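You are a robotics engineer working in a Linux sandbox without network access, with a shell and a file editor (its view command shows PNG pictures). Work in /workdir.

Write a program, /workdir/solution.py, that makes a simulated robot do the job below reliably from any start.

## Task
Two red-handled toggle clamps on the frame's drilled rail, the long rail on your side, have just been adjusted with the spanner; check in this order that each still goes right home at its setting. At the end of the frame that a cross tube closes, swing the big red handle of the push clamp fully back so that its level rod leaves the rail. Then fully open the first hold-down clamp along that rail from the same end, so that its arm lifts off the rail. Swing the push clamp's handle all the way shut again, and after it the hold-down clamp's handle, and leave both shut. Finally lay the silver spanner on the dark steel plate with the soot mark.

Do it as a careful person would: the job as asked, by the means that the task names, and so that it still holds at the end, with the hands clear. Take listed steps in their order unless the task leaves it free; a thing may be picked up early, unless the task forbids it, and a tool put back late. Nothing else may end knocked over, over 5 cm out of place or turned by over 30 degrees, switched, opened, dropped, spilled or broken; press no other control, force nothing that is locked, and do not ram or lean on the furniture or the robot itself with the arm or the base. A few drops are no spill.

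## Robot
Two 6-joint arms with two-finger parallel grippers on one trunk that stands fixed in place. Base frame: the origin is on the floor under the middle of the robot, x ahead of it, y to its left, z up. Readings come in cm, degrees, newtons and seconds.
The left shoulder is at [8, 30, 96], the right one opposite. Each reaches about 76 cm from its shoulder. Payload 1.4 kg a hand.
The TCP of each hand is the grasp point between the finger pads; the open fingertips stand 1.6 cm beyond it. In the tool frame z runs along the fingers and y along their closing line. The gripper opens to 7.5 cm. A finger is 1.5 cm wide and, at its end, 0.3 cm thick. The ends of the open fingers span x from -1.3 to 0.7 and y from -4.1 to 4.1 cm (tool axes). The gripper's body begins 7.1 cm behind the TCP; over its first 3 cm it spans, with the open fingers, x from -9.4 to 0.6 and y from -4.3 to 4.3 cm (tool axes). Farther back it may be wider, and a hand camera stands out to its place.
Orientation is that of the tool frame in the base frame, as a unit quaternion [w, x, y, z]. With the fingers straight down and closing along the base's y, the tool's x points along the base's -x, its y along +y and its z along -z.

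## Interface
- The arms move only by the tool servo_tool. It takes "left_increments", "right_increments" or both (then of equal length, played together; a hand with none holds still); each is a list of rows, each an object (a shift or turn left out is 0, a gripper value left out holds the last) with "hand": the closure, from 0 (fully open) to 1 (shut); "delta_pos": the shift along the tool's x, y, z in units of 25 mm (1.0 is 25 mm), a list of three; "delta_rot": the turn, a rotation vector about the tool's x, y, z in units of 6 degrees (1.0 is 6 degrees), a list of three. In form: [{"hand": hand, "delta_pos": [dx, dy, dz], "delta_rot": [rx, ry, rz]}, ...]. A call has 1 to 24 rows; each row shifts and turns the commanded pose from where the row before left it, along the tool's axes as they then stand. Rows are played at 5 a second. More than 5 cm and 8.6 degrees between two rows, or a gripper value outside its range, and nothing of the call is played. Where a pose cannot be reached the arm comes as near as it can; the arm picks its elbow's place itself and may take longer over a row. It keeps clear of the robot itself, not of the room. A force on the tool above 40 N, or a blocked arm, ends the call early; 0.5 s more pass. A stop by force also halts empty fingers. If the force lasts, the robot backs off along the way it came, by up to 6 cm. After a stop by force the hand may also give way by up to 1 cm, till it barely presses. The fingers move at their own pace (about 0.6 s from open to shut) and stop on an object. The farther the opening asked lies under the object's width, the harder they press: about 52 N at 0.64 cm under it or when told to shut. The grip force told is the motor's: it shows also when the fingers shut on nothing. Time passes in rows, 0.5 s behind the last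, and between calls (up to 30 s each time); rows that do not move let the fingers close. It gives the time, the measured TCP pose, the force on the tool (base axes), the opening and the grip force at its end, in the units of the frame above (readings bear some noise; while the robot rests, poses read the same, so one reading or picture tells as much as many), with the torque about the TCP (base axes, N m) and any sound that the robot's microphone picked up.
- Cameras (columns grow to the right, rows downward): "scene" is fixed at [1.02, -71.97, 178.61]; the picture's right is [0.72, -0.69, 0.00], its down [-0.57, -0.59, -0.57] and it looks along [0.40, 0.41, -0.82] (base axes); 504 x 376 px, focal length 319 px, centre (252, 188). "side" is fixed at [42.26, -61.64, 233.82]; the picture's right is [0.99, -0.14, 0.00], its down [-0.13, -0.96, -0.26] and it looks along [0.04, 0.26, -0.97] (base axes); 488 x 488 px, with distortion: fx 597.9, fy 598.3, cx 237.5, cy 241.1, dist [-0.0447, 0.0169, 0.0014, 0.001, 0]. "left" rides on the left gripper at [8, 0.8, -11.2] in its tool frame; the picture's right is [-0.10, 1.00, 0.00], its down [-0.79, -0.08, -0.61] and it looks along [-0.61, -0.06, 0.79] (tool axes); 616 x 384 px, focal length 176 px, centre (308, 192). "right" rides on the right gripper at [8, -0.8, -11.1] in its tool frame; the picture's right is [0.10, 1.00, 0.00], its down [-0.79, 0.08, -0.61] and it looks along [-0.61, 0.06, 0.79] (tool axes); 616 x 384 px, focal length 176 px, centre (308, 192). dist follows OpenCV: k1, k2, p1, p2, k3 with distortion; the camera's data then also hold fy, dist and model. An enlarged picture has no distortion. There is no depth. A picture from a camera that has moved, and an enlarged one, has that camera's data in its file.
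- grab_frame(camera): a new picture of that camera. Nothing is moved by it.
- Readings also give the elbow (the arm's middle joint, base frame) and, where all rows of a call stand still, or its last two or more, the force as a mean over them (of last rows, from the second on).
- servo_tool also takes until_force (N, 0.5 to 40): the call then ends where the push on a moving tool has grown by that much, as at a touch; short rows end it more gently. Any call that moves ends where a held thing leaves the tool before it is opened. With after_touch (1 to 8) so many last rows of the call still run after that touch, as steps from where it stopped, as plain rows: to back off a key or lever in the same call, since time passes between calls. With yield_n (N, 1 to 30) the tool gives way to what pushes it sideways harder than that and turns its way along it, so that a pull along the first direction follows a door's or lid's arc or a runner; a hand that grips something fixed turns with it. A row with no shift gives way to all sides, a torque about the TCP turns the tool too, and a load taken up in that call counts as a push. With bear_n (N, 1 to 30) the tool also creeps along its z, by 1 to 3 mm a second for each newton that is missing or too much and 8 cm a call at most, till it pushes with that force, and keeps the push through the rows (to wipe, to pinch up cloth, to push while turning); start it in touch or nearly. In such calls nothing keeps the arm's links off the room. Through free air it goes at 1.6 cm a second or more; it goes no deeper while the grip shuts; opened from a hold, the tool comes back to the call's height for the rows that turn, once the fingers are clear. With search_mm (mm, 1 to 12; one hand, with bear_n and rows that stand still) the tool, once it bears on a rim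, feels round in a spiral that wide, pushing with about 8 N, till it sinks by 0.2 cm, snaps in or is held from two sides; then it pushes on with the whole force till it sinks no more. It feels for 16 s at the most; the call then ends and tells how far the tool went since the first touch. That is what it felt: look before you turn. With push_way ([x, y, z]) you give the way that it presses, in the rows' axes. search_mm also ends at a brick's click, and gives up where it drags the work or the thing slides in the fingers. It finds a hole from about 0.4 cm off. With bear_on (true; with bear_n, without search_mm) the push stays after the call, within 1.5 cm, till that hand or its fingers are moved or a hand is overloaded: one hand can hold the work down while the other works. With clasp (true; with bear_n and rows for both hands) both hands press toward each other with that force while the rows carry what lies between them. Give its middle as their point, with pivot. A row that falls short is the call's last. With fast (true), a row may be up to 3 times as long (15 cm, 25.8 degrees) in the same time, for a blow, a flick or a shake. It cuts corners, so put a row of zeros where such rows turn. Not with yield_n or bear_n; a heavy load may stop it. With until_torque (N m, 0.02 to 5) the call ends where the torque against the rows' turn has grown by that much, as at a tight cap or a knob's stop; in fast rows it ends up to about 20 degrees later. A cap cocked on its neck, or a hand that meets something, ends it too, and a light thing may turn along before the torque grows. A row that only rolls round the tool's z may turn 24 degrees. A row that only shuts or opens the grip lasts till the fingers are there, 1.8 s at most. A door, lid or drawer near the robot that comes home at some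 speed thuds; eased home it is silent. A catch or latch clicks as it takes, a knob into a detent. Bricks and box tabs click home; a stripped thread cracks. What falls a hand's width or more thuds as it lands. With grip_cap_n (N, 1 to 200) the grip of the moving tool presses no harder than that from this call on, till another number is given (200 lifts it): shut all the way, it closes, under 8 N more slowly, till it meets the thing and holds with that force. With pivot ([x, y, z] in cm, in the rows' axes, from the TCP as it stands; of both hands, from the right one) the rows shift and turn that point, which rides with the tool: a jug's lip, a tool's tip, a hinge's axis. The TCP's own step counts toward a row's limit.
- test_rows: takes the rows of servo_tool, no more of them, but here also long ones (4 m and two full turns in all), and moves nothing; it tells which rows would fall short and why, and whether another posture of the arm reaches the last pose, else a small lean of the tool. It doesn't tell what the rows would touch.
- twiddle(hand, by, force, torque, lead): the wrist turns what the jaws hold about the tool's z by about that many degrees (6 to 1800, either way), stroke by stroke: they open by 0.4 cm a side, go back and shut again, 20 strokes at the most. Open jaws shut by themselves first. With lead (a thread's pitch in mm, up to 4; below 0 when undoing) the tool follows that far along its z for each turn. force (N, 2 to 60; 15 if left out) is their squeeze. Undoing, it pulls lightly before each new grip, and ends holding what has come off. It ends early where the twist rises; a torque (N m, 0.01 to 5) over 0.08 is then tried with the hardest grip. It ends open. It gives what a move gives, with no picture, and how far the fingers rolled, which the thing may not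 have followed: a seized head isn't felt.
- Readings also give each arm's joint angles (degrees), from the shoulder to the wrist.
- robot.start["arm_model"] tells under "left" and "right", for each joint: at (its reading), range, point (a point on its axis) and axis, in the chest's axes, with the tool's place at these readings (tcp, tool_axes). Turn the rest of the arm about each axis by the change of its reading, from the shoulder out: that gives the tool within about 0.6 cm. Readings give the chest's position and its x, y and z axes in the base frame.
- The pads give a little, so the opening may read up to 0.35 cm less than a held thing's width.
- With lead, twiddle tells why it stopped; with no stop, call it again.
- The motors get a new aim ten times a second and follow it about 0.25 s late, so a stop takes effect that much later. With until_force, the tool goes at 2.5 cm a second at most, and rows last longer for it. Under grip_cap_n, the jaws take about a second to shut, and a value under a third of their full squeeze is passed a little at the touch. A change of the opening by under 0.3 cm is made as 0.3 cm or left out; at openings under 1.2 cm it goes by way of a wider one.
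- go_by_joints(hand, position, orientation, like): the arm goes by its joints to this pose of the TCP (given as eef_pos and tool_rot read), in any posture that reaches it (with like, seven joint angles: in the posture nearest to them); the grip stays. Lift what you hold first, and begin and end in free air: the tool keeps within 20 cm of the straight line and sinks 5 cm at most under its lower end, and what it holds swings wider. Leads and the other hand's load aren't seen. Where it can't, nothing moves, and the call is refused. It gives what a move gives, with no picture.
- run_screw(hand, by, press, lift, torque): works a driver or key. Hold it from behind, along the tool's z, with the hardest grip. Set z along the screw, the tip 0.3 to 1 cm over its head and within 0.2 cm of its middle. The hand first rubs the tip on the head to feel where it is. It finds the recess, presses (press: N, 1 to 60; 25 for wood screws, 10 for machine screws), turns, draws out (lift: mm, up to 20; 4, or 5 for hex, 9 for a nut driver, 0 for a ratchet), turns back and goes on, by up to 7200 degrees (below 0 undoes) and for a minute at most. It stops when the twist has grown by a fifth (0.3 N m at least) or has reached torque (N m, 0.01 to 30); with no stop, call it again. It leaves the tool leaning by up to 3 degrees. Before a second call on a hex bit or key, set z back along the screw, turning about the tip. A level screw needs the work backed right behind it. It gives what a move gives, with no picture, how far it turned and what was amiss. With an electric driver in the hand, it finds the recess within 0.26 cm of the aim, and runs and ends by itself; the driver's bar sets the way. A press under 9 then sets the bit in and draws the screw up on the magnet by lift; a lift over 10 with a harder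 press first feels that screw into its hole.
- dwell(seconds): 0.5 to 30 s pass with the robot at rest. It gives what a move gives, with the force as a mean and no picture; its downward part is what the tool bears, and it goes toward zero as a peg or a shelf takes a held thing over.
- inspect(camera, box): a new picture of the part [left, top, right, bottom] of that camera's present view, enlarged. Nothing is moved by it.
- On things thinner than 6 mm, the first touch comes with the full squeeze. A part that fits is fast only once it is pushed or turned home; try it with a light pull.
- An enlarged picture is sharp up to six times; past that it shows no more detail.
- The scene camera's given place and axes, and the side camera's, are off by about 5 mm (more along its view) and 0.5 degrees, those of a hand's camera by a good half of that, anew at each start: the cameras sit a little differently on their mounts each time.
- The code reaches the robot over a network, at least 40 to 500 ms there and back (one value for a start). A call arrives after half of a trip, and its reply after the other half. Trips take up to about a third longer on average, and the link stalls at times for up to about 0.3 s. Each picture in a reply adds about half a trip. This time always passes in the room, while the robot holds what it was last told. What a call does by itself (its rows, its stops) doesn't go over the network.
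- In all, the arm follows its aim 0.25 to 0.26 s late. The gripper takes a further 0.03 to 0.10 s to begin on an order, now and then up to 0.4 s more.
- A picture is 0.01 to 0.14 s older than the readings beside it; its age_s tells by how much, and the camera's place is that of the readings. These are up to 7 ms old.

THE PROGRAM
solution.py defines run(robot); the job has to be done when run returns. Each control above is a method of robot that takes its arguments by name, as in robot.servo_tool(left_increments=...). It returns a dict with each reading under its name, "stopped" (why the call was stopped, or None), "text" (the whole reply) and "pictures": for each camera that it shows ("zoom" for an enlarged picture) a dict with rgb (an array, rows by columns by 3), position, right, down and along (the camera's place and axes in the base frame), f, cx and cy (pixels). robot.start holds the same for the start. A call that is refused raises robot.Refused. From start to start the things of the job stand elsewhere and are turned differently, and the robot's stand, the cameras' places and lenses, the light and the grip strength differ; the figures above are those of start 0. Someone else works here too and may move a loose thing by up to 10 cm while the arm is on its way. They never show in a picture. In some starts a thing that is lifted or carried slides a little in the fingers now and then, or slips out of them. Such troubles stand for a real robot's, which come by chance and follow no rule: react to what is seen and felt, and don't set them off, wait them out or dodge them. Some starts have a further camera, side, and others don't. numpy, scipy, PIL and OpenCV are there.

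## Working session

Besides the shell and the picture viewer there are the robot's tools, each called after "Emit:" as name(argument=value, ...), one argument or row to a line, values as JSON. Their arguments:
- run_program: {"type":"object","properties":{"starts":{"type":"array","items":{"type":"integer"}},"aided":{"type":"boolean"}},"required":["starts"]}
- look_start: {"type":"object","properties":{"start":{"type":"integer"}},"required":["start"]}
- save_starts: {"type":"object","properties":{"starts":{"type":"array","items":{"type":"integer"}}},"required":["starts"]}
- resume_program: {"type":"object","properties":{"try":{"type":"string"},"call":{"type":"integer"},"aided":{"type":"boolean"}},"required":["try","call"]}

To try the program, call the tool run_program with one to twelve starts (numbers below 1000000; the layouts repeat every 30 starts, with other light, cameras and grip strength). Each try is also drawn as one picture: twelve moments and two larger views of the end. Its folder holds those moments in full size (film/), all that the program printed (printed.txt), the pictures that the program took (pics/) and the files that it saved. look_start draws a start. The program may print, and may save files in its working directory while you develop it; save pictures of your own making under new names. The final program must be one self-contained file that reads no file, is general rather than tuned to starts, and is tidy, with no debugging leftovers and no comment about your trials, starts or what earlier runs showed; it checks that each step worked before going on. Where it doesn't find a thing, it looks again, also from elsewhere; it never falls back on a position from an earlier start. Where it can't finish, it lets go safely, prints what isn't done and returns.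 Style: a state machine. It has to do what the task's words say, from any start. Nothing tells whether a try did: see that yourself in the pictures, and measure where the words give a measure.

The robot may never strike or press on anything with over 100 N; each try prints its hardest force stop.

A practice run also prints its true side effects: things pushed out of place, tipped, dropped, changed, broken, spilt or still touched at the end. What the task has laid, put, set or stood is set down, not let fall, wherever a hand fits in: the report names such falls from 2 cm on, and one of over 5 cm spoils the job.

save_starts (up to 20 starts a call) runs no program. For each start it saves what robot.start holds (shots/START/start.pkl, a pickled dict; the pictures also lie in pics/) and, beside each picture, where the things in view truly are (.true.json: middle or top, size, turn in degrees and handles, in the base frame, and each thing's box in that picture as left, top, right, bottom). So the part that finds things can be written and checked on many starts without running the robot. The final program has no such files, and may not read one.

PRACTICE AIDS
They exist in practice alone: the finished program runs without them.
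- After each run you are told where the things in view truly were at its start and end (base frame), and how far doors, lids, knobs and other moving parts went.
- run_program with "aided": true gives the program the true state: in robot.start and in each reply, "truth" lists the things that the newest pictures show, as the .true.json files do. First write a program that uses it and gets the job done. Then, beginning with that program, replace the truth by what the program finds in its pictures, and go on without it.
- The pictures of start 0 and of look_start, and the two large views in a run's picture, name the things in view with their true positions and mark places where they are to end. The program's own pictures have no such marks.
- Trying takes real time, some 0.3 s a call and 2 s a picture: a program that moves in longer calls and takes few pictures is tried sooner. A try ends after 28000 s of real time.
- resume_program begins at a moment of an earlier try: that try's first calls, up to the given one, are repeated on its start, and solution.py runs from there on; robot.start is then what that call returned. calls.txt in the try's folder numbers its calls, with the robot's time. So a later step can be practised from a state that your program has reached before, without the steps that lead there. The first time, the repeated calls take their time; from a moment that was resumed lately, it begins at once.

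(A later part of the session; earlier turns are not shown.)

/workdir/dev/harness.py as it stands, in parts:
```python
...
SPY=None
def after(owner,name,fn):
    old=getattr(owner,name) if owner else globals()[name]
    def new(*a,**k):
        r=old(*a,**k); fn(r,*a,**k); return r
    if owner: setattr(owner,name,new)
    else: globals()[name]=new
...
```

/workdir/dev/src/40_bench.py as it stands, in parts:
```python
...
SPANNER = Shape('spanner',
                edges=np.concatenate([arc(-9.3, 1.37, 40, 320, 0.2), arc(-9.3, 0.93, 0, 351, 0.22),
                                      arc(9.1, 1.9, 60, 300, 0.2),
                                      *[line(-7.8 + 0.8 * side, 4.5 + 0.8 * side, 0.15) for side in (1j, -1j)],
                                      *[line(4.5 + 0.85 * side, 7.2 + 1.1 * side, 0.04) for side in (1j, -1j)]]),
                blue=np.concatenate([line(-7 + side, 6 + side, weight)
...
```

```bash
cd /workdir; sed -n 1000,1436p solution.py
```

```text
    def rest(self, arm, points, always=False):
        """Folds the arm up where it hides the points least, unless it is out of the cameras' way as it is."""
        def openness(q):
            lines = [np.linspace(points, origin(camera.pose), 50).reshape(-1, 3) for camera in self.cameras.values()]
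            gaps = [np.clip(ball_distance(line, arm.model.balls(q)).min(-1), -5, 5) for line in lines]
            return sum(gap * (1 if name == 'scene' else 0.2) for name, gap in zip(self.cameras, gaps))

        if always or openness(arm.q) < 3:
            poses = arm.model.forward(REST_POSTURES)
            costs = (20 * self.room(arm).strain(poses) - openness(REST_POSTURES) + norm(REST_POSTURES - arm.q) / 100
                     + (arm.outward * REST_POSTURES[:, 0] < 0))
            self.travel(arm, poses[costs.argmin()])

    def engage(self, arm):
        """Makes the arm ready for work, with the other one folded away to its own side."""
        for other in self.arms:
            if other is not arm and (other.outward * other.q[0] < 20 or other.q[1] > -20):
                self.travel(other, other.model.forward(np.r_[30 * other.outward, REST_POSTURES[0, 1:]]))
        if arm not in self.calibrated:
            self.calibrate(arm)
        self.worker = arm

    def viewpoints(self, arm, points):
        """For each of LOOKING_POSTURES, the hand camera's place and which of the points it shows."""
        cameras, view = arm.model.forward(LOOKING_POSTURES) @ arm.camera, arm.first_view
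        seen = carry(np.linalg.inv(cameras), points)
        inside = view.holds(view.lens(seen * [1.25, 1.25, 1])) & view.shows(view.lens(seen) + [0, 0.08 * view.f])
        return origin(cameras), inside & (seen[..., 2] > 8)

    def take_viewpoint(self, arm, merits):
        postures = LOOKING_POSTURES[np.argsort(-merits)[:500]]
        postures = postures[self.room(arm).clearance(postures) > 5]
        if not len(postures):
            raise Setback(f'the {arm.side} hand has no place to look from')
        self.travel(arm, arm.model.forward(postures[0]))

    def staleness(self, eyes, thing):
        """For each place, how often the thing has been looked at from near there."""
        return sum(norm(eyes - eye) < 12 for eye in self.eyes[thing][-4:])

    def peer(self, arm, points, thing):
        """A view from close over the points, from a fresh place."""
        eyes, shown = self.viewpoints(arm, points)
        lines = eyes - points.mean(0)
        self.take_viewpoint(arm, 5 * shown.mean(1) + 3 * lines[:, 2] / norm(lines) - np.abs(norm(lines) - 26) / 20
                            - norm(LOOKING_POSTURES - arm.q) / 400 - self.staleness(eyes, thing))
        view = self.whole_view(arm.side)
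        self.eyes[thing].append(origin(view.pose))
        return view

    # Taking pictures

    def view_of(self, name, picture):
        view = View(name, picture, next((arm.joints for arm in self.arms if arm.side == name), None))
        if self.calibration:
            view.pose = self.calibration.camera(view)
        return view

    def whole_view(self, name):
        """A new picture; a fixed camera's is taken as an enlargement, which has no distortion."""
        if name not in self.cameras:
            return self.view_of(name, self.robot.grab_frame(camera=name)['pictures'][name])
        box = [0, 0, *self.cameras[name].size.tolist()]
        return self.view_of(name, self.robot.inspect(camera=name, box=box)['pictures']['zoom'])

    def enlarge(self, view, points):
        """A sharp view of the part of a camera's view that holds the points; none if it holds none."""
        pixels = view.project(points)
        if not view.holds(pixels).any():
            return []
        low, high = np.maximum(pixels.min(0) - 15, 0), np.minimum(pixels.max(0) + 15, view.size)
        reply = self.robot.inspect(camera=view.name, box=[int(n) for n in (*low, *high)])
        return [self.view_of(view.name, reply['pictures']['zoom'])]

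    def grip_points(self, clamp, angles=None):
        """Points of the clamp's grip at these angles, or all along its travel."""
        angles = np.linspace(0, clamp.travel, 5) if angles is None else np.atleast_1d(angles)
        return carry(self.jig, clamp.vertices(angles)[:, [0, 3, 24, 27, 36]].reshape(-1, 3))

    # Learning where things are

    def observe(self, views, least, target=None):
        matches = self.calibration.observe(views, self.angles, least, target)
        for arm in self.arms:
            arm.model.offsets = self.calibration.offsets(arm.side)
        return matches

    def find_jig(self, views):
        """Starts the calibration from the guess at the jig that matches most grips in the views."""
        best = 1.4
        for jig in [jig for view in views for jig in guess_jig(view)]:
            calibration = Calibration(jig, self.cameras, {arm.side: arm.model for arm in self.arms})
            score = sum(sum(calibration.observe([view], self.angles, 1.4).values()) for view in views)
            if score > best:
                best, self.calibration = score, calibration
        return self.calibration is not None

    def forget_jig(self):
        self.calibration, self.calibrated = None, set()
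        for arm in self.arms:
            arm.model.offsets = np.zeros(6)

    def calibrate(self, arm):
        """Looks at the grips from postures that differ much, to learn the arm's offsets.

        The jig's far half is much like its near one, so it takes five grips to be sure which is which.
        """
        grips = np.array([self.grip_points(clamp, angle).mean(0) for clamp, angle in self.angles.items()])
        eyes, shown = self.viewpoints(arm, grips)
        ranges = np.where(shown, norm(grips - eyes[:, None]), np.inf)
        fitting = ((ranges < 65).sum(1) >= 4) & (ranges.min(1) < 28) & (eyes[:, 2] > grips[:, 2].max() + 6)
        novelty, good, confirmed = 1 / (1 + norm(LOOKING_POSTURES - arm.q)) + shown.sum(1), 0, set()
        arm.set_fingers(2)
        for look in range(14):
            wanted = [clamp not in confirmed and len(confirmed) < 5 and look > 3 for clamp in CLAMPS]
            self.take_viewpoint(arm, fitting * novelty * (1 + 2 * (ranges[:, wanted] < 40).any(1)))
            matches = self.observe([self.whole_view(arm.side)], 2)
            good += any(matches.values())
            confirmed |= {clamp for clamp, match in matches.items() if match > 0.5}
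            if good >= 8 and len(confirmed) >= 5:
                break
            apart = norm((LOOKING_POSTURES - arm.q) * [2, 1, 1, 1, 1, 0.7])
            novelty = np.minimum(novelty, apart) if look else apart
        if good < 4 or len(confirmed) < 5:
            raise Setback(f"the {arm.side} hand's camera does not show the clamps where they should be")
        self.calibrated.add(arm)

    def note_shut_clamps(self):
        """Notes how each fixed camera sees the shut handles; later angles are measured from that."""
        for arm in self.arms:
            self.rest(arm, np.r_[self.grip_points(PUSH, 0), self.grip_points(HOLD, 0)])
        for camera, clamp in product(self.cameras.values(), (PUSH, HOLD)):
            for view in self.enlarge(camera, self.grip_points(clamp)):
                self.observe([view], 0.6, clamp)
                sight, covariance, _ = self.calibration.expect(view)
                covariance = block_diag(covariance, 0) + np.diag([0.1, 0.1, 0, 0, 0, 0, 0.01])
                fit = fit_grips([view], sight, covariance, {clamp: 0}, None)
                if fit.matches[clamp] > 0.5:
                    self.shut_sights[view.name, clamp] = motion(fit.change) @ sight

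    def look_from_the_side(self, arm, clamp):
        """Reads the handle's angle with the hand's camera, from along the line of its hinge."""
        points = self.grip_points(clamp)
        eyes, shown = self.viewpoints(arm, points)
        lines = eyes - points.mean(0)
        self.take_viewpoint(arm, 5 * shown.mean(1) + 3 * np.abs(lines @ self.jig[:3, Y]) / norm(lines)
                            - np.abs(norm(lines) - 20) / 20 - self.staleness(eyes, clamp))
        whole = self.whole_view(arm.side)
        self.eyes[clamp].append(origin(whole.pose))
        return [read_angle(view, *self.calibration.expect(view)[:2], clamp) for view in self.enlarge(whole, points)]

    def measure(self, clamp):
        """Looks how far the handle is open: with the fixed cameras, and with a hand's if they leave doubt."""
        for arm in self.arms:
            with suppress(Setback):
                self.rest(arm, self.grip_points(clamp, self.angles[clamp]))
        steady = np.diag(np.repeat((0.03, 0.005), 3) ** 2)
        readings = [read_angle(view, self.shut_sights[name, clamp], steady, clamp)
                    for name, camera in self.cameras.items() if (name, clamp) in self.shut_sights
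                    for view in self.enlarge(camera, self.grip_points(clamp))]
        for _ in range(3):
            if not any(match > 0.6 and variance < 4 for _, variance, match in readings):
                readings += self.look_from_the_side(self.worker, clamp)
        angles, variances, matches = np.reshape(readings, (-1, 3)).T
        if not any(matches > 0.45):
            raise Setback(f"the {clamp.name}'s handle is not in sight")
        trusted = matches > max(0.45, matches.max() - 0.25)
        self.angles[clamp] = float(np.clip(np.average(angles, weights=trusted / variances), 0, clamp.travel))
        return self.angles[clamp]

    def bench_guesses(self, arm, shape, hint):
        """Where to look for a thing: where it was last, where the fixed cameras show it, then all along the bench."""
        if hint is not None:
            yield hint
        middle = self.jig @ shift(*SIDE_BENCH, BENCH)
        stations = middle @ shift(SIDE_BENCH_REACH[0] * np.array([0, -0.6, 0.6]))
        self.rest(arm, origin(stations))
        found = [find_shape(view, shape, middle, SIDE_BENCH_REACH) for camera in self.cameras.values()
                 for view in self.enlarge(camera, patch(middle, np.add(SIDE_BENCH_REACH, 4)))]
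        yield from (pose for score, pose in sorted(found, key=lambda match: -match[0]) if score > 0.4 * GOOD_MATCH)
        yield from np.r_[stations, stations]

    def locate(self, arm, shape, hint=None):
        """The thing's pose on the bench, as the hand's camera sees it from close above."""
        self.eyes[shape].clear()
        for guess in self.bench_guesses(arm, shape, hint):
            for _ in range(2):
                middle = pose_of(origin(guess), self.jig[:3, :3])
                whole = self.peer(arm, patch(middle, (10, 10)), shape)
                view, = self.enlarge(whole, patch(middle, (16, 16))) or [whole]
                score, guess = find_shape(view, shape, middle, (13, 13))
                expected = hint is not None and norm(gap(guess, hint) / np.repeat((3, 15), 3)) < 1
                if score < GOOD_MATCH * (0.8 if expected else 1):
                    break
                if norm(origin(guess - middle)) < 5:
                    return guess
        raise Setback(f'the {shape.name} is not in sight')

    # Working a clamp

    def plan_stroke(self, clamp, start, end, stiff):
        """The easiest arm and stroke. A kind of stroke that had to be repeated gives way to others."""
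        strokes, awkward = zip(*possible_strokes(clamp, start, end, stiff))
        angles = np.linspace(start, max(end, 0), 6)
        tools = self.jig @ np.array([stroke.tool(angles) for stroke in strokes])
        costs = []
        for arm in self.arms:
            rooms = [self.room(arm, {**self.angles, clamp: angle}, alone=True) for angle in angles]
            strains = [room.strain(tools[:, i], touching=True) for i, room in enumerate(rooms)]
            strains += [rooms[i].strain(tools[:, i] @ shift(z=-STAND_OFF), touching=True) for i in (0, -1)]
            worst = np.max(strains, 0)
            repeats = np.array([max(self.uses[arm, stroke.kind()] - 1, 0) for stroke in strokes])
            cost = worst + np.mean(strains, 0) + awkward + 0.2 * repeats + 0.4 * (arm not in self.calibrated)
            costs.append(np.where(worst < 1.3, cost, np.inf))
        side, choice = np.unravel_index(np.argmin(costs), np.shape(costs))
        if np.isinf(costs[side][choice]):
            raise Setback(f"neither hand reaches the {clamp.name}'s handle")
        return self.arms[side], strokes[choice]

    def approach(self, arm, stroke):
        """Brings the open fingers before the grip and takes a last look at it."""
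        arm.set_fingers(stroke.width() + FINGER_PLAY)
        self.travel(arm, self.jig @ stroke.tool(stroke.start) @ shift(z=-STAND_OFF))
        view = self.whole_view(arm.side)
        self.observe([view] + self.enlarge(view, self.grip_points(stroke.clamp, stroke.start)), 0.6, stroke.clamp)

    def take_hold(self, arm, stroke, squeeze):
        """Shuts the fingers round the grip; tells whether they hold something of its width."""
        tool = self.jig @ stroke.tool(stroke.start)
        arm.settle(tool @ shift(z=-STAND_OFF + 1), within=0.4)
        arm.settle(tool)
        arm.set_fingers(0, squeeze)
        return -0.4 < arm.opening - stroke.width() < (0.3 if stroke.roll else 0.6)

    def work(self, clamp, goal):
        """Moves the handle toward the goal with one hold on it; tells whether it was pushed till it stood."""
        start, brink = self.angles[clamp], clamp.stiff
        stiff = brink > 0 and start < (brink - 2 if goal else brink + 9)
        effort = min(self.efforts[clamp, goal, stiff], 3)
        end = goal if not stiff else brink + 11 + 2 * effort if goal else -10 - 2 * effort
        arm, stroke = self.plan_stroke(clamp, start, end, stiff)
        self.engage(arm)
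        self.uses[arm, stroke.kind()] += 1
        self.approach(arm, stroke)
        try:
            if not self.take_hold(arm, stroke, 200 if stiff else 32 + 6 * effort):
                raise Setback(f"the fingers missed the {clamp.name}'s grip")
            self.efforts[clamp, goal, stiff] += 1
            if stiff:
                lever_over(arm, stroke, self.jig, 7 + 2 * effort)
            return not stiff and swing(arm, stroke, self.jig, clamp.force + effort)
        finally:
            arm.relax()
            self.angles[clamp] = stroke.angle_at(origin(np.linalg.inv(self.jig) @ arm.pose))
            arm.set_fingers(stroke.width() + FINGER_PLAY)
            arm.move([arm.pose @ shift(z=-STAND_OFF)], pace=1.5)


# ---------------------------------------------------------------------------------------------
# The job
# ---------------------------------------------------------------------------------------------

class State(Enum):
    RAISE_ARMS = 'raising the arms'
    FIND_JIG = 'finding the clamps'
    CALIBRATE = 'calibrating the cameras'
    OPEN_PUSH = 'opening the push clamp'
    OPEN_HOLD = 'opening the hold-down clamp'
    SHUT_PUSH = 'shutting the push clamp'
    SHUT_HOLD = 'shutting the hold-down clamp'
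    CHECK_HANDLE = 'looking where the handle stands'
    SURVEY_BENCH = 'finding the spanner and the plate'
    PICK_UP = 'picking up the spanner'
    CARRY = 'carrying the spanner'
    SET_DOWN = 'laying the spanner on the plate'
    LET_GO = 'letting go of the spanner'
    RETIRE = 'taking the hands away'
    GIVE_UP = 'giving up'
    DONE = 'done'


# For each handle move: the clamp, the angle that it is to reach and the state that follows then.
HANDLE_MOVES = {State.OPEN_PUSH: (PUSH, PUSH.travel, State.OPEN_HOLD),
                State.OPEN_HOLD: (HOLD, HOLD.travel, State.SHUT_PUSH),
                State.SHUT_PUSH: (PUSH, 0, State.SHUT_HOLD),
                State.SHUT_HOLD: (HOLD, 0, State.SURVEY_BENCH)}
AFTER_SETBACK = {State.CALIBRATE: State.FIND_JIG, State.PICK_UP: State.LET_GO,
                 **dict.fromkeys(HANDLE_MOVES, State.CHECK_HANDLE)}
STEPS = (*HANDLE_MOVES, State.SET_DOWN, State.RETIRE)
SPANNER_STATES = State.SURVEY_BENCH, State.PICK_UP, State.CARRY, State.SET_DOWN, State.LET_GO
MOST_VISITS = {state: 24 if state in SPANNER_STATES else 9 for state in State}
AHEAD = np.linspace((60, -35, 95), (60, 35, 95), 5)
SHANK_WIDTHS = 1.1, 2.6
SPANNER_OPENING = 4.5
SPANNER_WEIGHT = 1.2  # N


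class Job:
    """Each state's method returns the next state. A setback leads to the same state, but see AFTER_SETBACK."""

    def __init__(self, robot):
        self.robot, self.cell = robot, Cell(robot)
        self.state, self.visits, self.finished = State.RAISE_ARMS, Counter(), set()
        self.move, self.stalled = None, False
        self.arm = self.spanner = self.plate = self.transfer = None
        self.on_plate, self.failed = False, []

    def run(self):
        while self.state is not State.DONE:
            self.visits[self.state] += 1
            if self.visits[self.state] > MOST_VISITS[self.state]:
                self.state = State.GIVE_UP
            action = self.move_handle if self.state in HANDLE_MOVES else getattr(self, self.state.name.lower())
            try:
                self.state = action()
            except (Setback, self.robot.Refused) as trouble:
                print(f'While {self.state.value}: {trouble}')
                self.state = AFTER_SETBACK.get(self.state, self.state)

    def raise_arms(self):
        """A hand may begin right beside a handle, so a first look at the jig comes before any move."""
        self.cell.find_jig([self.cell.whole_view(name) for name in self.cell.cameras])
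        for arm in self.cell.arms:
            self.cell.lift(arm)
        for arm in self.cell.arms:
            self.cell.rest(arm, AHEAD, always=True)
        return State.FIND_JIG

    def find_jig(self):
        """If the fixed cameras did not suffice, the hands' cameras sweep the room as well, each time from higher up."""
        cell, again, views = self.cell, self.visits[State.FIND_JIG] - 1, []
        if again:
            cell.forget_jig()
            for arm, yaw in product(cell.arms, (-25, 0, 25, 50)):
                cell.travel(arm, arm.model.forward(np.array([yaw * arm.outward, -again, 72 - 3 * again, 75, 0, 0])))
                views.append(cell.whole_view(arm.side))
        if not cell.find_jig([cell.whole_view(name) for name in cell.cameras] + views):
            raise Setback('no pattern of red grips is in sight')
        bench = origin(cell.jig @ shift(*SIDE_BENCH, BENCH))
        self.arm = min(cell.arms, key=lambda arm: norm(arm.model.base - bench))
        return State.CALIBRATE

    def calibrate(self):
        self.cell.engage(self.arm)
        self.cell.note_shut_clamps()
        return State.OPEN_PUSH

    def move_handle(self):
        self.move, self.stalled, self.visits[State.CHECK_HANDLE] = self.state, False, 0
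        clamp, goal, _ = HANDLE_MOVES[self.move]
        self.stalled = self.cell.work(clamp, goal)
        return State.CHECK_HANDLE

    def check_handle(self):
        """An open handle, which is harder to measure, may read a little short if it was felt to meet its stop."""
        clamp, goal, following = HANDLE_MOVES[self.move]
        slack = 2.5 if goal == 0 else 1.5 * self.visits[self.move] if self.stalled else 1
        if abs(self.cell.measure(clamp) - goal) > slack:
            return self.move
        self.finished.add(self.move)
        return following

    def survey_bench(self):
        """Plans the spanner's next move, or finds that it lies well on the plate. It is put straight once at most."""
        self.cell.engage(self.arm)
        self.plate = self.cell.locate(self.arm, PLATE, self.plate)
        self.spanner = self.cell.locate(self.arm, SPANNER, self.spanner)
        along, across, _ = origin(np.linalg.inv(self.plate) @ self.spanner)
        off_middle = np.hypot(along / 3, across / 2)
        if off_middle < (1.5 if self.on_plate else 1):
            self.finished.add(State.SET_DOWN)
            return State.RETIRE
        self.on_plate = off_middle < 1.5
        self.transfer = TransferPlanner(self.cell.room(self.arm), self.plate, self.failed).next_transfer(self.spanner)
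        return State.PICK_UP

    def spanner_lies_at(self, pose, least):
        """Whether the hand's camera, as it stands, shows the spanner there, and not better farther along its length."""
        view = self.cell.whole_view(self.arm.side)
        there, along = (find_shape(view, SPANNER, pose, (reach, 1), yaws=(-3, 0, 3))[0] for reach in (2, 10))
        return there > max(least, along - 0.08)

    def pick_up(self):
        """The spanner may be moved at any time, so it is looked at from just above and once more in the fingers."""
        arm, way = self.arm, self.transfer.way @ self.transfer.grip
        self.failed.append(way[0])
        arm.set_fingers(SPANNER_OPENING)
        self.cell.travel(arm, shift(z=HOVER_HEIGHT) @ way[0])
        if not self.spanner_lies_at(self.spanner, GOOD_MATCH / 2):
            return State.SURVEY_BENCH
        arm.touch_down(way[0])
        arm.set_fingers(0)
        if not SHANK_WIDTHS[0] < arm.opening < SHANK_WIDTHS[1]:
            raise Setback("the fingers missed the spanner's shank")
        if not self.spanner_lies_at(self.transfer.way[0], 0):
            raise Setback('the fingers hold the spanner at the wrong place')
        self.failed.pop()
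        return State.CARRY

    def carry(self):
        """Heights count from where the bench was felt. If the hand is stopped, the spanner is put down there."""
        arm, way = self.arm, self.transfer.way @ self.transfer.grip
        way = shift(z=arm.pose[2, 3] - way[0, 2, 3]) @ way
        self.spanner = self.transfer.way[-1]
        if not arm.play([arm.model.pushing(pose, (0, 0, SPANNER_WEIGHT)) for pose in way[1:-1]], pace=1.5):
            held = arm.pose @ np.linalg.inv(self.transfer.grip)
            self.spanner = shift(*origin(held)[:2], BENCH) @ turn(Z, bearing(held[:3, X]))
        return State.SET_DOWN if arm.opening > 0.3 else State.LET_GO

    def set_down(self):
        self.arm.touch_down(self.spanner @ self.transfer.grip)
        return State.LET_GO

    def let_go(self):
        arm = self.arm
        arm.relax()
        arm.set_fingers(SPANNER_OPENING)
        arm.move([shift(z=1.5) @ arm.pose, shift(z=3) @ arm.pose @ shift(z=-3)], pace=1.2)
        return State.SURVEY_BENCH

    def retire(self):
        for arm in self.cell.arms:
            self.cell.rest(arm, AHEAD, always=True)
        print('Both clamps were opened fully and are shut again; the spanner lies on the plate.')
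        return State.DONE

    def give_up(self):
        for arm in self.cell.arms:
            with suppress(Setback, self.robot.Refused):
                arm.set_fingers(SPANNER_OPENING)
                self.cell.rest(arm, AHEAD, always=True)
        print('Not done:', '; '.join(step.value for step in STEPS if step not in self.finished))
        return State.DONE


def run(robot):
    Job(robot).run()
```

```bash
cd /workdir/dev; cat build.sh; cat harness.py; cat pf.py; ls -la src; cat ed.py; sed -n 232,367p ../runs/029_start72022/calls.txt | awk '{printf "%s:%s%s ", $1,$2,substr($4,1,1)}'
```

```text
#!/bin/bash
# build.sh [final|dev|noside] [main file]
cd /workdir/dev
main=${2:-src/90_job.py}
if [ "$1" = final ]; then cat src/[0-8]*.py $main > ../solution.py
else (cat src/[0-8]*.py $main; echo; [ "$1" = noside ] && echo NO_SIDE=True || echo NO_SIDE=False; [ "$1" = blind ] && echo BLIND=True || echo BLIND=False; cat harness.py) > ../solution.py; fi
python3 -c "import sys; sys.path.insert(0,'/workdir'); sys.dont_write_bytecode=True; import solution" && wc -l ../solution.py
# ---- dev harness ----
import pickle, time as _t, traceback
np.set_printoptions(precision=2,suppress=True,linewidth=200)
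class Spy:
    def __init__(s,robot):
        s._r=robot; s.start=robot.start; s.Refused=robot.Refused; s.T={}; s.n=0; s.log=[]; s.t=0; s.note(robot.start)
    def note(s,r):
        for x in r.get('truth') or []: s.T[x['name']]=x
        s.t=r.get('time_s',s.t)
        if 'right_eef_pos' in r: s.last={k:v for k,v in r.items() if k.startswith(('left','right'))}
    def __getattr__(s,k):
        f=getattr(s._r,k)
        def g(**kw):
            r=f(**kw); s.n+=1; s.note(r)
            if BLIND and kw.get('camera') in('scene','side'):
                for p in r['pictures'].values(): p['rgb']=np.full_like(p['rgb'],90)
            o=[l[:90] for l in r['text'].split('\n') if 'out of reach' in l or 'sound' in l or 'would' in l]
            if r['stopped'] or o: print(f'  [{s.n}]',r['stopped'],o)
            s.log.append(dict(n=s.n,k=k,kw={a:b for a,b in kw.items() if 'incr' not in a},T={a:s.T.get(a) for a in ('near push clamp','drilled rail near clamp','spanner','wide test plate')},read=s.last,t=s.t,text=r['text'] if r['stopped'] or o else ''))
            return r
        return g
    def ang(s,c): return s.T.get('near push clamp' if c is PUSH else 'drilled rail near clamp',{}).get('now')
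SPY=None
def after(owner,name,fn):
    old=getattr(owner,name) if owner else globals()[name]
    def new(*a,**k):
        r=old(*a,**k); fn(r,*a,**k); return r
    if owner: setattr(owner,name,new)
    else: globals()[name]=new
def _ob(r,cell,views,least,target=None):
    if target or VERBOSE: print(f'  [{SPY.n}] obs',views[0].name,' '.join(f'{m:.1f}'.replace('0.','.') for m in r.values()),cell.calibration.state[:3])
after(Cell,'observe',_ob); VERBOSE=False; SHOWN=set()
def _cal(r,cell,arm):
    if arm not in SHOWN: SHOWN.add(arm); print(f'[{SPY.n}] t{SPY.t:.0f} cal',arm.side,cell.calibration.state[:3],cell.calibration.state[cell.calibration.slots[arm.side]].round(1))
after(Cell,'calibrate',_cal)
after(Cell,'plan_stroke',lambda r,*a:print(f'[{SPY.n}] t{SPY.t:.0f}',r[0].side,r[1].clamp.name,round(r[1].start,1),r[1].end,'h',r[1].heading,'roll',r[1].roll,r[1].pitches))
after(Cell,'take_hold',lambda r,c,arm,s,q:print(f'  [{SPY.n}] hold',r,arm.opening,SPY.last[arm.side+'_grasp_force'],'true',SPY.ang(s.clamp)))
after(None,'read_angle',lambda r,v,j,k,c:print(f'  [{SPY.n}] angle {v.name} {r[0]:.1f}+-{r[1]**.5:.1f} m {r[2]:.2f} true',SPY.ang(c)))
def traced(name):
    old=globals()[name]
    def new(arm,s,*a):
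        n=len(SPY.log); r=old(arm,s,*a); k='near push clamp' if s.clamp is PUSH else 'drilled rail near clamp'
        print(' ',name,' '.join(f"{(e['T'][k] or {}).get('now',0):.0f}/{e['read'][arm.side+'_grip_width']:.1f}" for e in SPY.log[n:])); return r
    globals()[name]=new
traced('swing'); traced('lever_over')
_run=run
def run(robot):
    global SPY
    SPY=Spy(robot)
    if NO_SIDE: robot.start['pictures'].pop('side',None)
    t=_t.process_time()
    try: _run(SPY)
    except Exception: traceback.print_exc(file=__import__('sys').stdout)
    print('END calls',SPY.n,'time',SPY.t,'cpu',round(_t.process_time()-t))
    pickle.dump(SPY.log,open('log.pkl','wb')); print(' '*2500)
def _tp(shape):
    t=SPY.T.get('spanner' if shape is SPANNER else 'wide test plate')
    return (t['centre'],t['yaw'],t.get('tilt')) if t else ''
after(None,'find_shape',lambda r,v,sh,*a,**k:print(f'  [{SPY.n}] find {sh.name} {v.name} {r[0]:.2f}',origin(r[1])[:2].round(1),round(float(bearing(r[1][:3,0]))),_tp(sh)))
def _nt(t,pl,sp):
    g=t.grip; print(f'[{SPY.n}] t{SPY.t:.0f} transfer c{t.cost:.2f} lean',np.degrees(np.arccos(-g[2,2])).round(),'off',origin(g@shift(.2,0,1.6))[0].round(1),'skew',wrap(bearing(t.way[0][:3,0])-bearing(sp[:3,0])).round(),'to',origin(t.way[-1]).round(1),bearing(t.way[-1][:3,0]).round())
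after(TransferPlanner,'next_transfer',_nt)
def _st(tag):
    def f(r,job):
        a=job.arm; print(f'[{SPY.n}] {tag}>{r.name}',origin(a.pose@shift(.2,0,1.6)).round(1),'w',a.opening,_tp(SPANNER))
    return f
for _n in ('pick_up','carry','set_down'): after(Job,_n,_st(_n))
after(Arm,'touch_down',lambda r,a,p:print(f'  [{SPY.n}] touch',origin(a.pose-p).round(1),[e['read'][a.side+'_eef_pos'][2] for e in SPY.log[-5:]],_tp(SPANNER)))
from common import *
import sys
d=f'/workdir/runs/{sys.argv[1]}'; C=[l.split() for l in open(d+'/calls.txt') if l.split()[-1] in('grab_frame','inspect')]
fs=sorted([f for f in glob.glob(d+'/pics/*.png') if '/000_' not in f],key=lambda f:int(f.split('/')[-1].split('_')[0]))
ims=[]
for c,f in zip(C,fs):
    if float(sys.argv[2])<=float(c[1])<=float(sys.argv[3]):
        im=cv2.imread(f)[...,::-1]; s=min(240/im.shape[1],160/im.shape[0]); ims.append(label(cv2.resize(im,None,fx=s,fy=s,interpolation=cv2.INTER_AREA),f'{c[0]} {float(c[1]):.0f}s'))
save('p',tile(ims,6)); print(len(C),len(fs),len(ims))
total 112
drwxr-xr-x 2 agent agent  4096 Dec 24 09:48 .
drwxr-xr-x 3 agent agent  4096 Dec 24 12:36 ..
-rw-r--r-- 1 agent agent   389 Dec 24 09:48 00_about.py
-rw-r--r-- 1 agent agent  2370 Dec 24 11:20 10_geometry.py
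-rw-r--r-- 1 agent agent    86 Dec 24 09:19 15_errors.py
-rw-r--r-- 1 agent agent  4062 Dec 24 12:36 20_cell.py
-rw-r--r-- 1 agent agent  3798 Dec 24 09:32 30_view.py
-rw-r--r-- 1 agent agent  7071 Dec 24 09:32 32_fit.py
-rw-r--r-- 1 agent agent  4549 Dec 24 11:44 40_bench.py
-rw-r--r-- 1 agent agent  5181 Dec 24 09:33 50_kinematics.py
-rw-r--r-- 1 agent agent  3239 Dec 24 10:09 52_room.py
-rw-r--r-- 1 agent agent  4398 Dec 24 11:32 54_arm.py
-rw-r--r-- 1 agent agent  4434 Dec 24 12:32 60_strokes.py
-rw-r--r-- 1 agent agent  6728 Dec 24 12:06 65_transfer.py
-rw-r--r-- 1 agent agent 17034 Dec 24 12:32 70_cell.py
-rw-r--r-- 1 agent agent  8399 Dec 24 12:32 90_job.py
def sub(f,*pairs):
    f='/workdir/dev/'+f; s=open(f).read()
    for a,b in zip(pairs[::2],pairs[1::2]):
        assert s.count(a)==1,(f,s.count(a),a); s=s.replace(a,b)
    open(f,'w').write(s)
def between(f,a,b,new):
    f='/workdir/dev/'+f; s=open(f).read(); i=s.index(a); j=s.index(b,i+1) if b else len(s)
    open(f,'w').write(s[:i]+new+s[j:])
232:357.4s 233:357.4g 234:357.6i 235:360.1s 236:365.1s 237:365.2g 238:370.1s 239:370.2g 240:370.4i 241:375.2s 242:375.3g 243:375.4i 244:377.9s 245:382.9s 246:383.0g 247:384.5s 248:385.3s 249:386.1s 250:386.9s 251:387.8s 252:388.6s 253:389.4s 254:390.2s 255:391.0s 256:391.8s 257:392.9s 258:394.1s 259:394.9s 260:396.3s 261:398.1s 262:403.8s 263:404.8s 264:404.9g 265:405.1i 266:411.5s 267:412.3s 268:412.4g 269:412.5i 270:414.9s 271:420.5s 272:422.1s 273:422.2g 274:423.7s 275:424.5s 276:425.3s 277:426.1s 278:426.9s 279:427.8s 280:428.6s 281:429.4s 282:430.3s 283:431.1s 284:432.5s 285:433.3s 286:434.7s 287:436.5s 288:441.6s 289:441.7g 290:441.8i 291:447.9s 292:447.9g 293:448.1i 294:453.1s 295:457.7s 296:457.8g 297:459.2s 298:460.1s 299:460.9s 300:461.7s 301:462.5s 302:463.3s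 303:464.1s 304:464.9s 305:465.7s 306:467.3s 307:468.1s 308:469.7s 309:471.6s 310:475.1s 311:475.1g 312:475.3i 313:480.1s 314:480.2g 315:480.4i 316:482.9s 317:488.1s 318:488.2g 319:492.8s 320:492.9g 321:493.0i 322:498.3s 323:498.4g 324:498.5i 325:499.4i 326:500.8i 327:506.0s 328:506.1g 329:506.2i 330:508.9s 331:514.5s 332:519.9s 333:522.7s 334:522.8g 335:524.3s 336:525.1s 337:525.9s 338:526.8s 339:527.6s 340:528.4s 341:529.2s 342:530.0s 343:531.6s 344:531.8g 345:537.3s 346:542.7s 347:543.7s 348:544.5s 349:545.3s 350:546.2s 351:547.0s 352:547.8s 353:548.6s 354:549.4s 355:550.2s 356:551.0s 357:551.8s 358:553.2s 359:555.0s 360:558.5s 361:558.6g 362:558.8i 363:561.4s 364:561.5g 365:561.6i 366:566.9s 367:568.6s 
```

```bash
cd /workdir/dev; python3 pf.py 029_start72022 364 540; cp ../v/p.png ../v/p72022.png; python3 pf.py 029_start84028 330 520;  cp ../v/p.png ../v/p84028.png; ls ../v | tail -3
```

```text
86 86 31
66 66 28
sp.png
top.png
z.png
```

View /workdir/v/p72022.png

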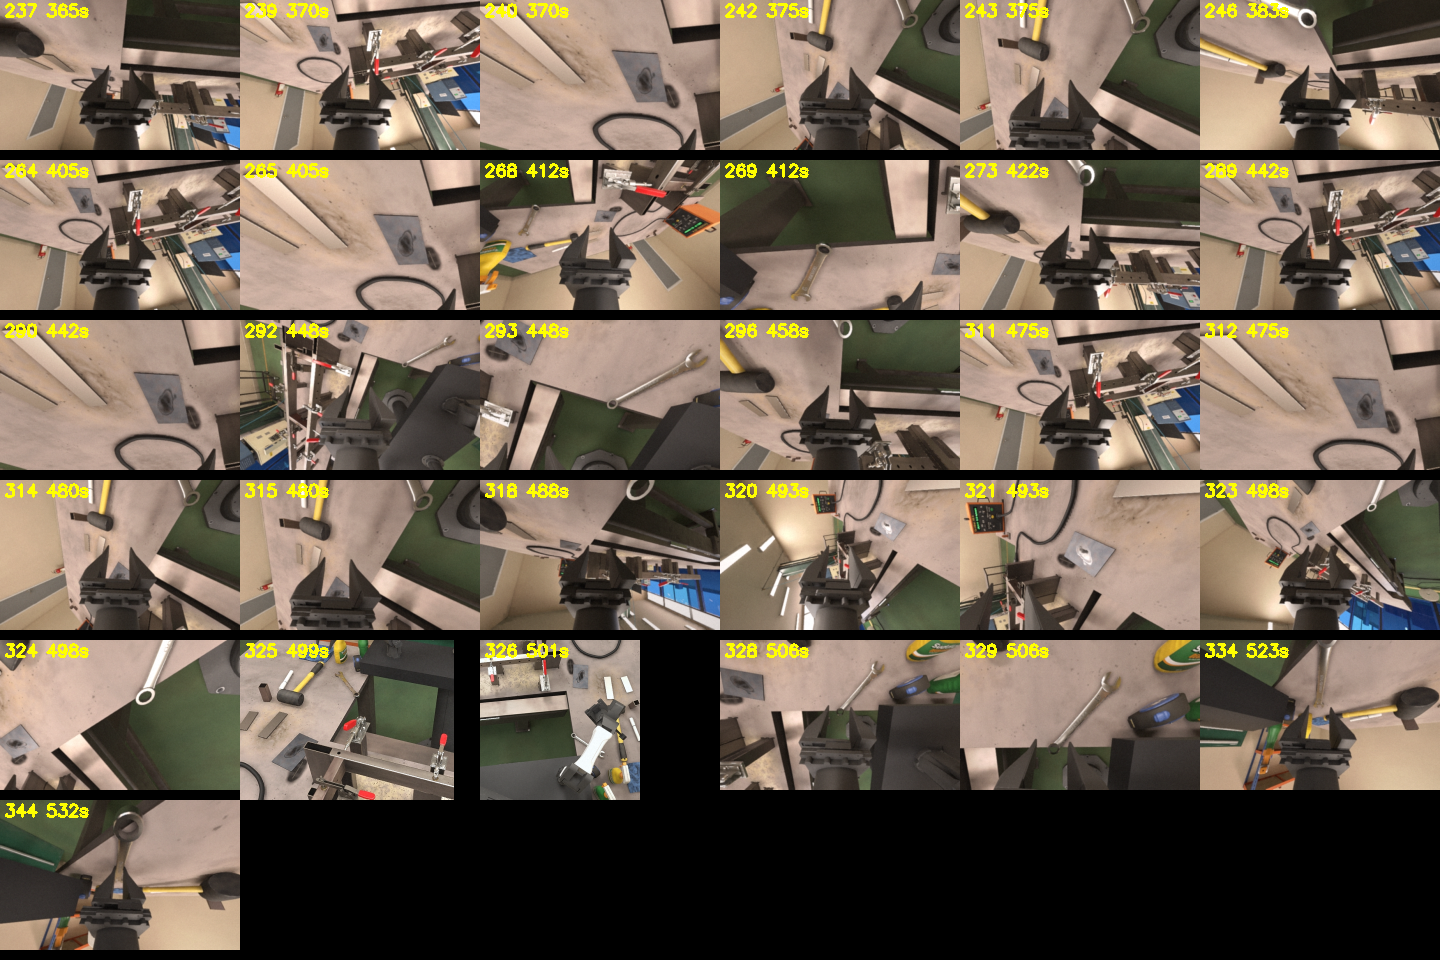

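View /workdir/v/p84028.png

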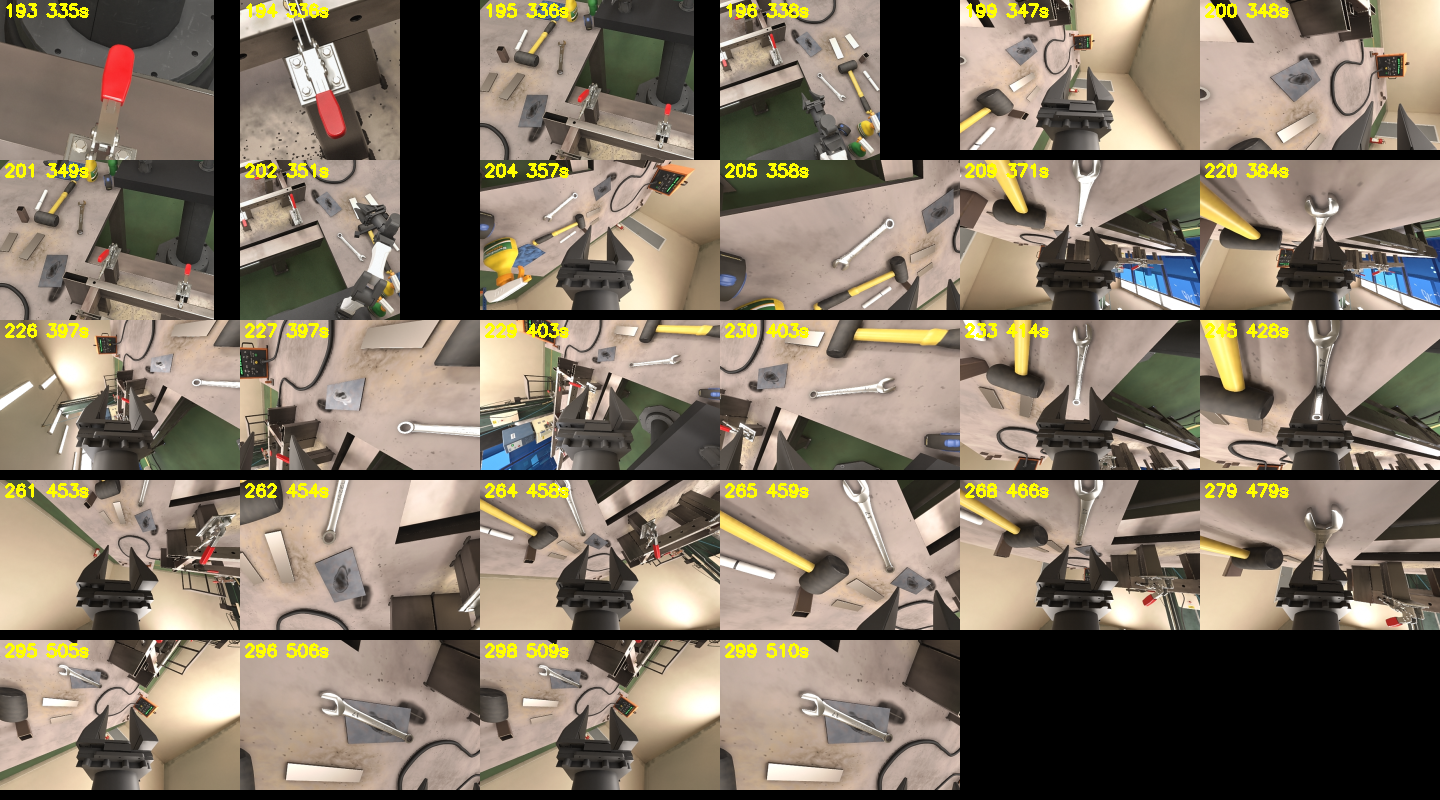

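```bash
cd /workdir/dev; cat >> harness.py <<'E'
SHOTS=[]
def _keep(r,v,sh,middle,reach,**k):
    t=SPY.T.get('spanner' if sh is SPANNER else 'wide test plate')
    SHOTS.append(dict(n=SPY.n,name=v.name,rgb=v.rgb.astype(np.uint8),pose=v.pose,f=v.f,centre=v.centre,joints=v.joints,shape=sh.name,middle=middle,reach=reach,k=k,r=r,true=t))
    pickle.dump(SHOTS,open('shots.pkl','wb'))
after(None,'find_shape',_keep)
E
./build.sh dev; cat sm.py; cat common.py; cat tm.py | head -60; ls ../runs | awk -F_ '{print $1}' | uniq -c | tr '\n' ' '; ls ../shots | wc -l
```

```text
1513 ../solution.py
import sys,glob,re
for d in sorted(glob.glob(f'/workdir/runs/{sys.argv[1]}_start*'),key=lambda d:int(d.split('start')[-1])):
    t=[l.rstrip() for l in open(d+'/printed.txt') if l.strip()]; o=[]
    for l in t:
        if m:=re.search(r'\] t\d+ (\w)\w+ (\w)\S+ clamp (\S+) (\S+) h (\S+) roll (\S+)',l): o.append(f' {m[1]}{m[2].upper()}'+(f'h{m[5]}' if m[5]!='0' else ''))
        elif 'hold False' in l: o.append('!w'+l.split()[3])
        elif m:=re.search(r'angle (\w+) (\S+)\+-(\S+) m (\S+) true (\S+)',l):
            a=float(m[2]); tr=a if m[5]=='None' else float(m[5])
            if not o[-1].startswith('>') or m[5]=='None': o.append(f'>{tr:.0f}')
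            if abs(a-tr)>2 or float(m[4])<.6 or m[1] in('left','right'): o.append(f'>({m[1]} {a:.0f}±{m[3]} m{m[4]})')
        elif m:=re.search(r'find (\w)\w+ (\w+) (\S+) \[\s*(\S+)\s+(\S+?)\s*\] \S+ ?(?:\(\[(\S+), (\S+),)?',l):
            e=((float(m[4])-float(m[6]))**2+(float(m[5])-float(m[7]))**2)**.5 if m[6] else 0
            o.append(f' {m[1].upper() if m[2]=="right" else m[1]}{m[3][1:]}'+(f'*{e:.0f}' if e>2.5 else ''))
        elif m:=re.search(r'transfer (\S+) lean (\d+)\S* off (\S+) skew (\S+)',l): o.append(f' T[{m[1]} l{m[2]} o{m[3]} s{float(m[4]):.0f}]')
        elif m:=re.search(r'(pick_up|carry|set_down)>(\w).* w (\S+)',l): o.append(f' {m[1][:4]}>{m[2]}'+(f'{m[3]}' if m[1]!='set_down' else ''))
        elif m:=re.search(r'touch \[.* (\S+?) ?\] \[',l): o.append(f' z{m[1]}')
        elif 'blocked' in l: o.append('b')
        elif re.search(r'obs |swing|lever_over|hold True|\] t\d+ cal|^Both',l): pass
        elif l.startswith('END'): o.append(' '+l[4:])
        else: o.append('\n   '+l[:130]+'\n')
    print(d.split('start')[-1]+':'+''.join(o))
import pickle, json, glob, numpy as np, cv2
def load(s):
    return pickle.load(open(f'/workdir/shots/{s}/start.pkl','rb'))
def truth(s):
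    t={}
    for f in glob.glob(f'/workdir/shots/{s}/pics/*.true.json'):
        for th in json.load(open(f))['things']:
            t[th['name']]=th
    return t
def save(name,rgb):
    cv2.imwrite(f'/workdir/v/{name}.png',np.ascontiguousarray(rgb[...,::-1]) if rgb.ndim==3 else rgb)
def tile(ims,cols):
    h=max(i.shape[0] for i in ims); w=max(i.shape[1] for i in ims)
    rows=(len(ims)+cols-1)//cols
    o=np.zeros((rows*h,cols*w,3),np.uint8)
    for k,i in enumerate(ims):
        if i.ndim==2: i=np.dstack([i]*3)
        o[k//cols*h:k//cols*h+i.shape[0],k%cols*w:k%cols*w+i.shape[1]]=i
    return o
def label(im,t):
    im=np.ascontiguousarray(im).copy(); cv2.putText(im,str(t),(4,16),0,0.55,(255,255,0),2); return im
def project(c,p):
    d=np.asarray(p,float)-c['position']; z=d@np.array(c['along']); x=d@np.array(c['right'])/z; y=d@np.array(c['down'])/z
    if 'dist' in c:
        k1,k2,p1,p2,k3=c['dist']; r=x*x+y*y; g=1+k1*r+k2*r*r+k3*r**3
        x,y=x*g+2*p1*x*y+p2*(r+2*x*x),y*g+p1*(r+2*y*y)+2*p2*x*y
    return np.stack([c['cx']+c['f']*x,c['cy']+c.get('fy',c['f'])*y],-1)
def pic(path):
    c={k:(np.array(v) if isinstance(v,list) else v) for k,v in json.load(open(path[:-4]+'.json')).items()}; c['rgb']=cv2.imread(path)[...,::-1].copy(); return c
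def rect(c,o,a,b,ra,rb,s,grid=None):
    A,B=np.meshgrid(np.arange(ra[0],ra[1],1/s),np.arange(rb[1],rb[0],-1/s))
    uv=project(c,np.array(o)+A[...,None]*np.array(a)+B[...,None]*np.array(b)).astype(np.float32)-0.5
    im=cv2.remap(c['rgb'],uv[...,0],uv[...,1],cv2.INTER_CUBIC)
    if grid:
        ov=im.copy()
        for x in np.arange(np.ceil(ra[0]/grid)*grid,ra[1],grid):
            X=int((x-ra[0])*s); cv2.line(ov,(X,0),(X,im.shape[0]),(0,255,255),1); cv2.putText(im,f'{x:g}',(X+1,10),0,0.35,(255,255,0)); cv2.putText(ov,f'{x:g}',(X+1,10),0,0.35,(255,255,0))
        for y in np.arange(np.ceil(rb[0]/grid)*grid,rb[1],grid):
            Y=int((rb[1]-y)*s); cv2.line(ov,(0,Y),(im.shape[1],Y),(0,255,255),1); cv2.putText(im,f'{y:g}',(0,Y-1),0,0.35,(255,255,0)); cv2.putText(ov,f'{y:g}',(0,Y-1),0,0.35,(255,255,0))
        im=cv2.addWeighted(im,0.75,ov,0.25,0)
    return im
def runlog(run):
    d=sorted(glob.glob(f'/workdir/runs/{run}'))[-1]; L=pickle.load(open(d+'/log.pkl','rb'))
    fs=sorted([f for f in glob.glob(d+'/pics/*.png') if '/000_' not in f],key=lambda f:int(f.split('/')[-1].split('_')[0]))
    for e,f in zip([e for e in L if e['k'] in ('grab_frame','inspect')],fs): e['pic']=f
    return {e['n']:e for e in L}
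from base import *
from multiprocessing import Pool
class R:
    def __init__(s,st): s.start=st
def P(t,z): return shift(*t['centre'][:2],z)@turn(Z,t['yaw'])
T0=truth(0); J0=true_jig(T0)
OB=[(np.linalg.inv(J0)@P(dict(centre=c,yaw=y),76),s) for c,y,s in (((13,-53),30,(7.2,3.2)),((10,-63.5),0,(9.9,5.2)),((2,-54),-160,(9.9,5.2)),((32,-71),0,(31.9,3.5)),((45,-71),0,(5.8,10.1)),((59,-71),-3,(14,4)))]
def free(J,pts,extra=[]):
    for p,s in [(J@p,s) for p,s in OB]+extra:
        l=carry(np.linalg.inv(p),pts)[:,:2]
        if (np.abs(l)<np.array(s)/2+1.5).all(1).any(): return False
    return True
def job(a):
    s,k,what=a; rng=np.random.default_rng(s*100+k); T=truth(s); J=true_jig(T)
    c=Cell(R(load(s))); c.calibration=Calibration(J,[],{}); c.arms[1].joints=np.array([30,-35,110,45,0,0.]); room=c.room(c.arms[0])
    for _ in range(500):
        sp,pl=P(T['spanner'],76),P(T['wide test plate'],76)
        d=pose_of(rng.uniform(4,10)*about(Z,rng.uniform(0,360))[:,0]); r=turn(Z,rng.uniform(-25,25))
        if what=='sp': sp=d@sp@r
        if what=='pl': pl=d@pl@r
        if what=='no': break
        if origin(np.linalg.inv(J)@(sp if what=="sp" else pl))[1]<BENCH_EDGE-3 and free(J,carry(sp,np.linspace((-10,0,0),(10,0,0),21)),[(pl,(15,9))]) and (what=='sp' or free(J,patch(pl,(6.5,3.5)))): break
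    try:
        TP=TransferPlanner(room,pl,[]); t=TP.next_transfer(sp); cost=t.cost; two=norm(origin(t.way[-1]-pl))>5; u=TP.onto_plate(t.way[-1]) if two else t
        clr=room.clearance(room.model.inverse(t.way@t.grip)[0],True).min(); short=norm(origin(u.way[-1]-pl)[:2])
    except Setback: cost,two,clr,short=9,0,0,0
    return s,cost,two,clr,short,*origin(sp)[:2],bearing(sp[:3,0]),*origin(pl)[:2]
if __name__=='__main__':
  for what,n in [a.split(':') for a in sys.argv[1:]]:
    A=np.array(Pool(2).map(job,[(s,k,what) for s in range(30) for k in range(int(n))]),float); np.save(f'tm_{what}.npy',A)
    print(what,len(A),'fail',(A[:,1]==9).sum(),'two',A[:,2].sum(),'clr<1.2',((A[:,3]<1.2)&(A[:,1]<9)).sum(),'short',np.bincount(A[:,4].round().astype(int)))
    print(A[(A[:,3]<1.2)|(A[:,4]>1.5)].round(1)[:40])
      1 003       1 004       1 005       1 006       1 007       1 008       1 009       1 010       2 011       2 013       2 014       3 015       4 016       8 017       6 018       8 019       8 020       1 021       6 022       4 023       4 024       8 025      12 026       2 027       8 028      10 029 50
```

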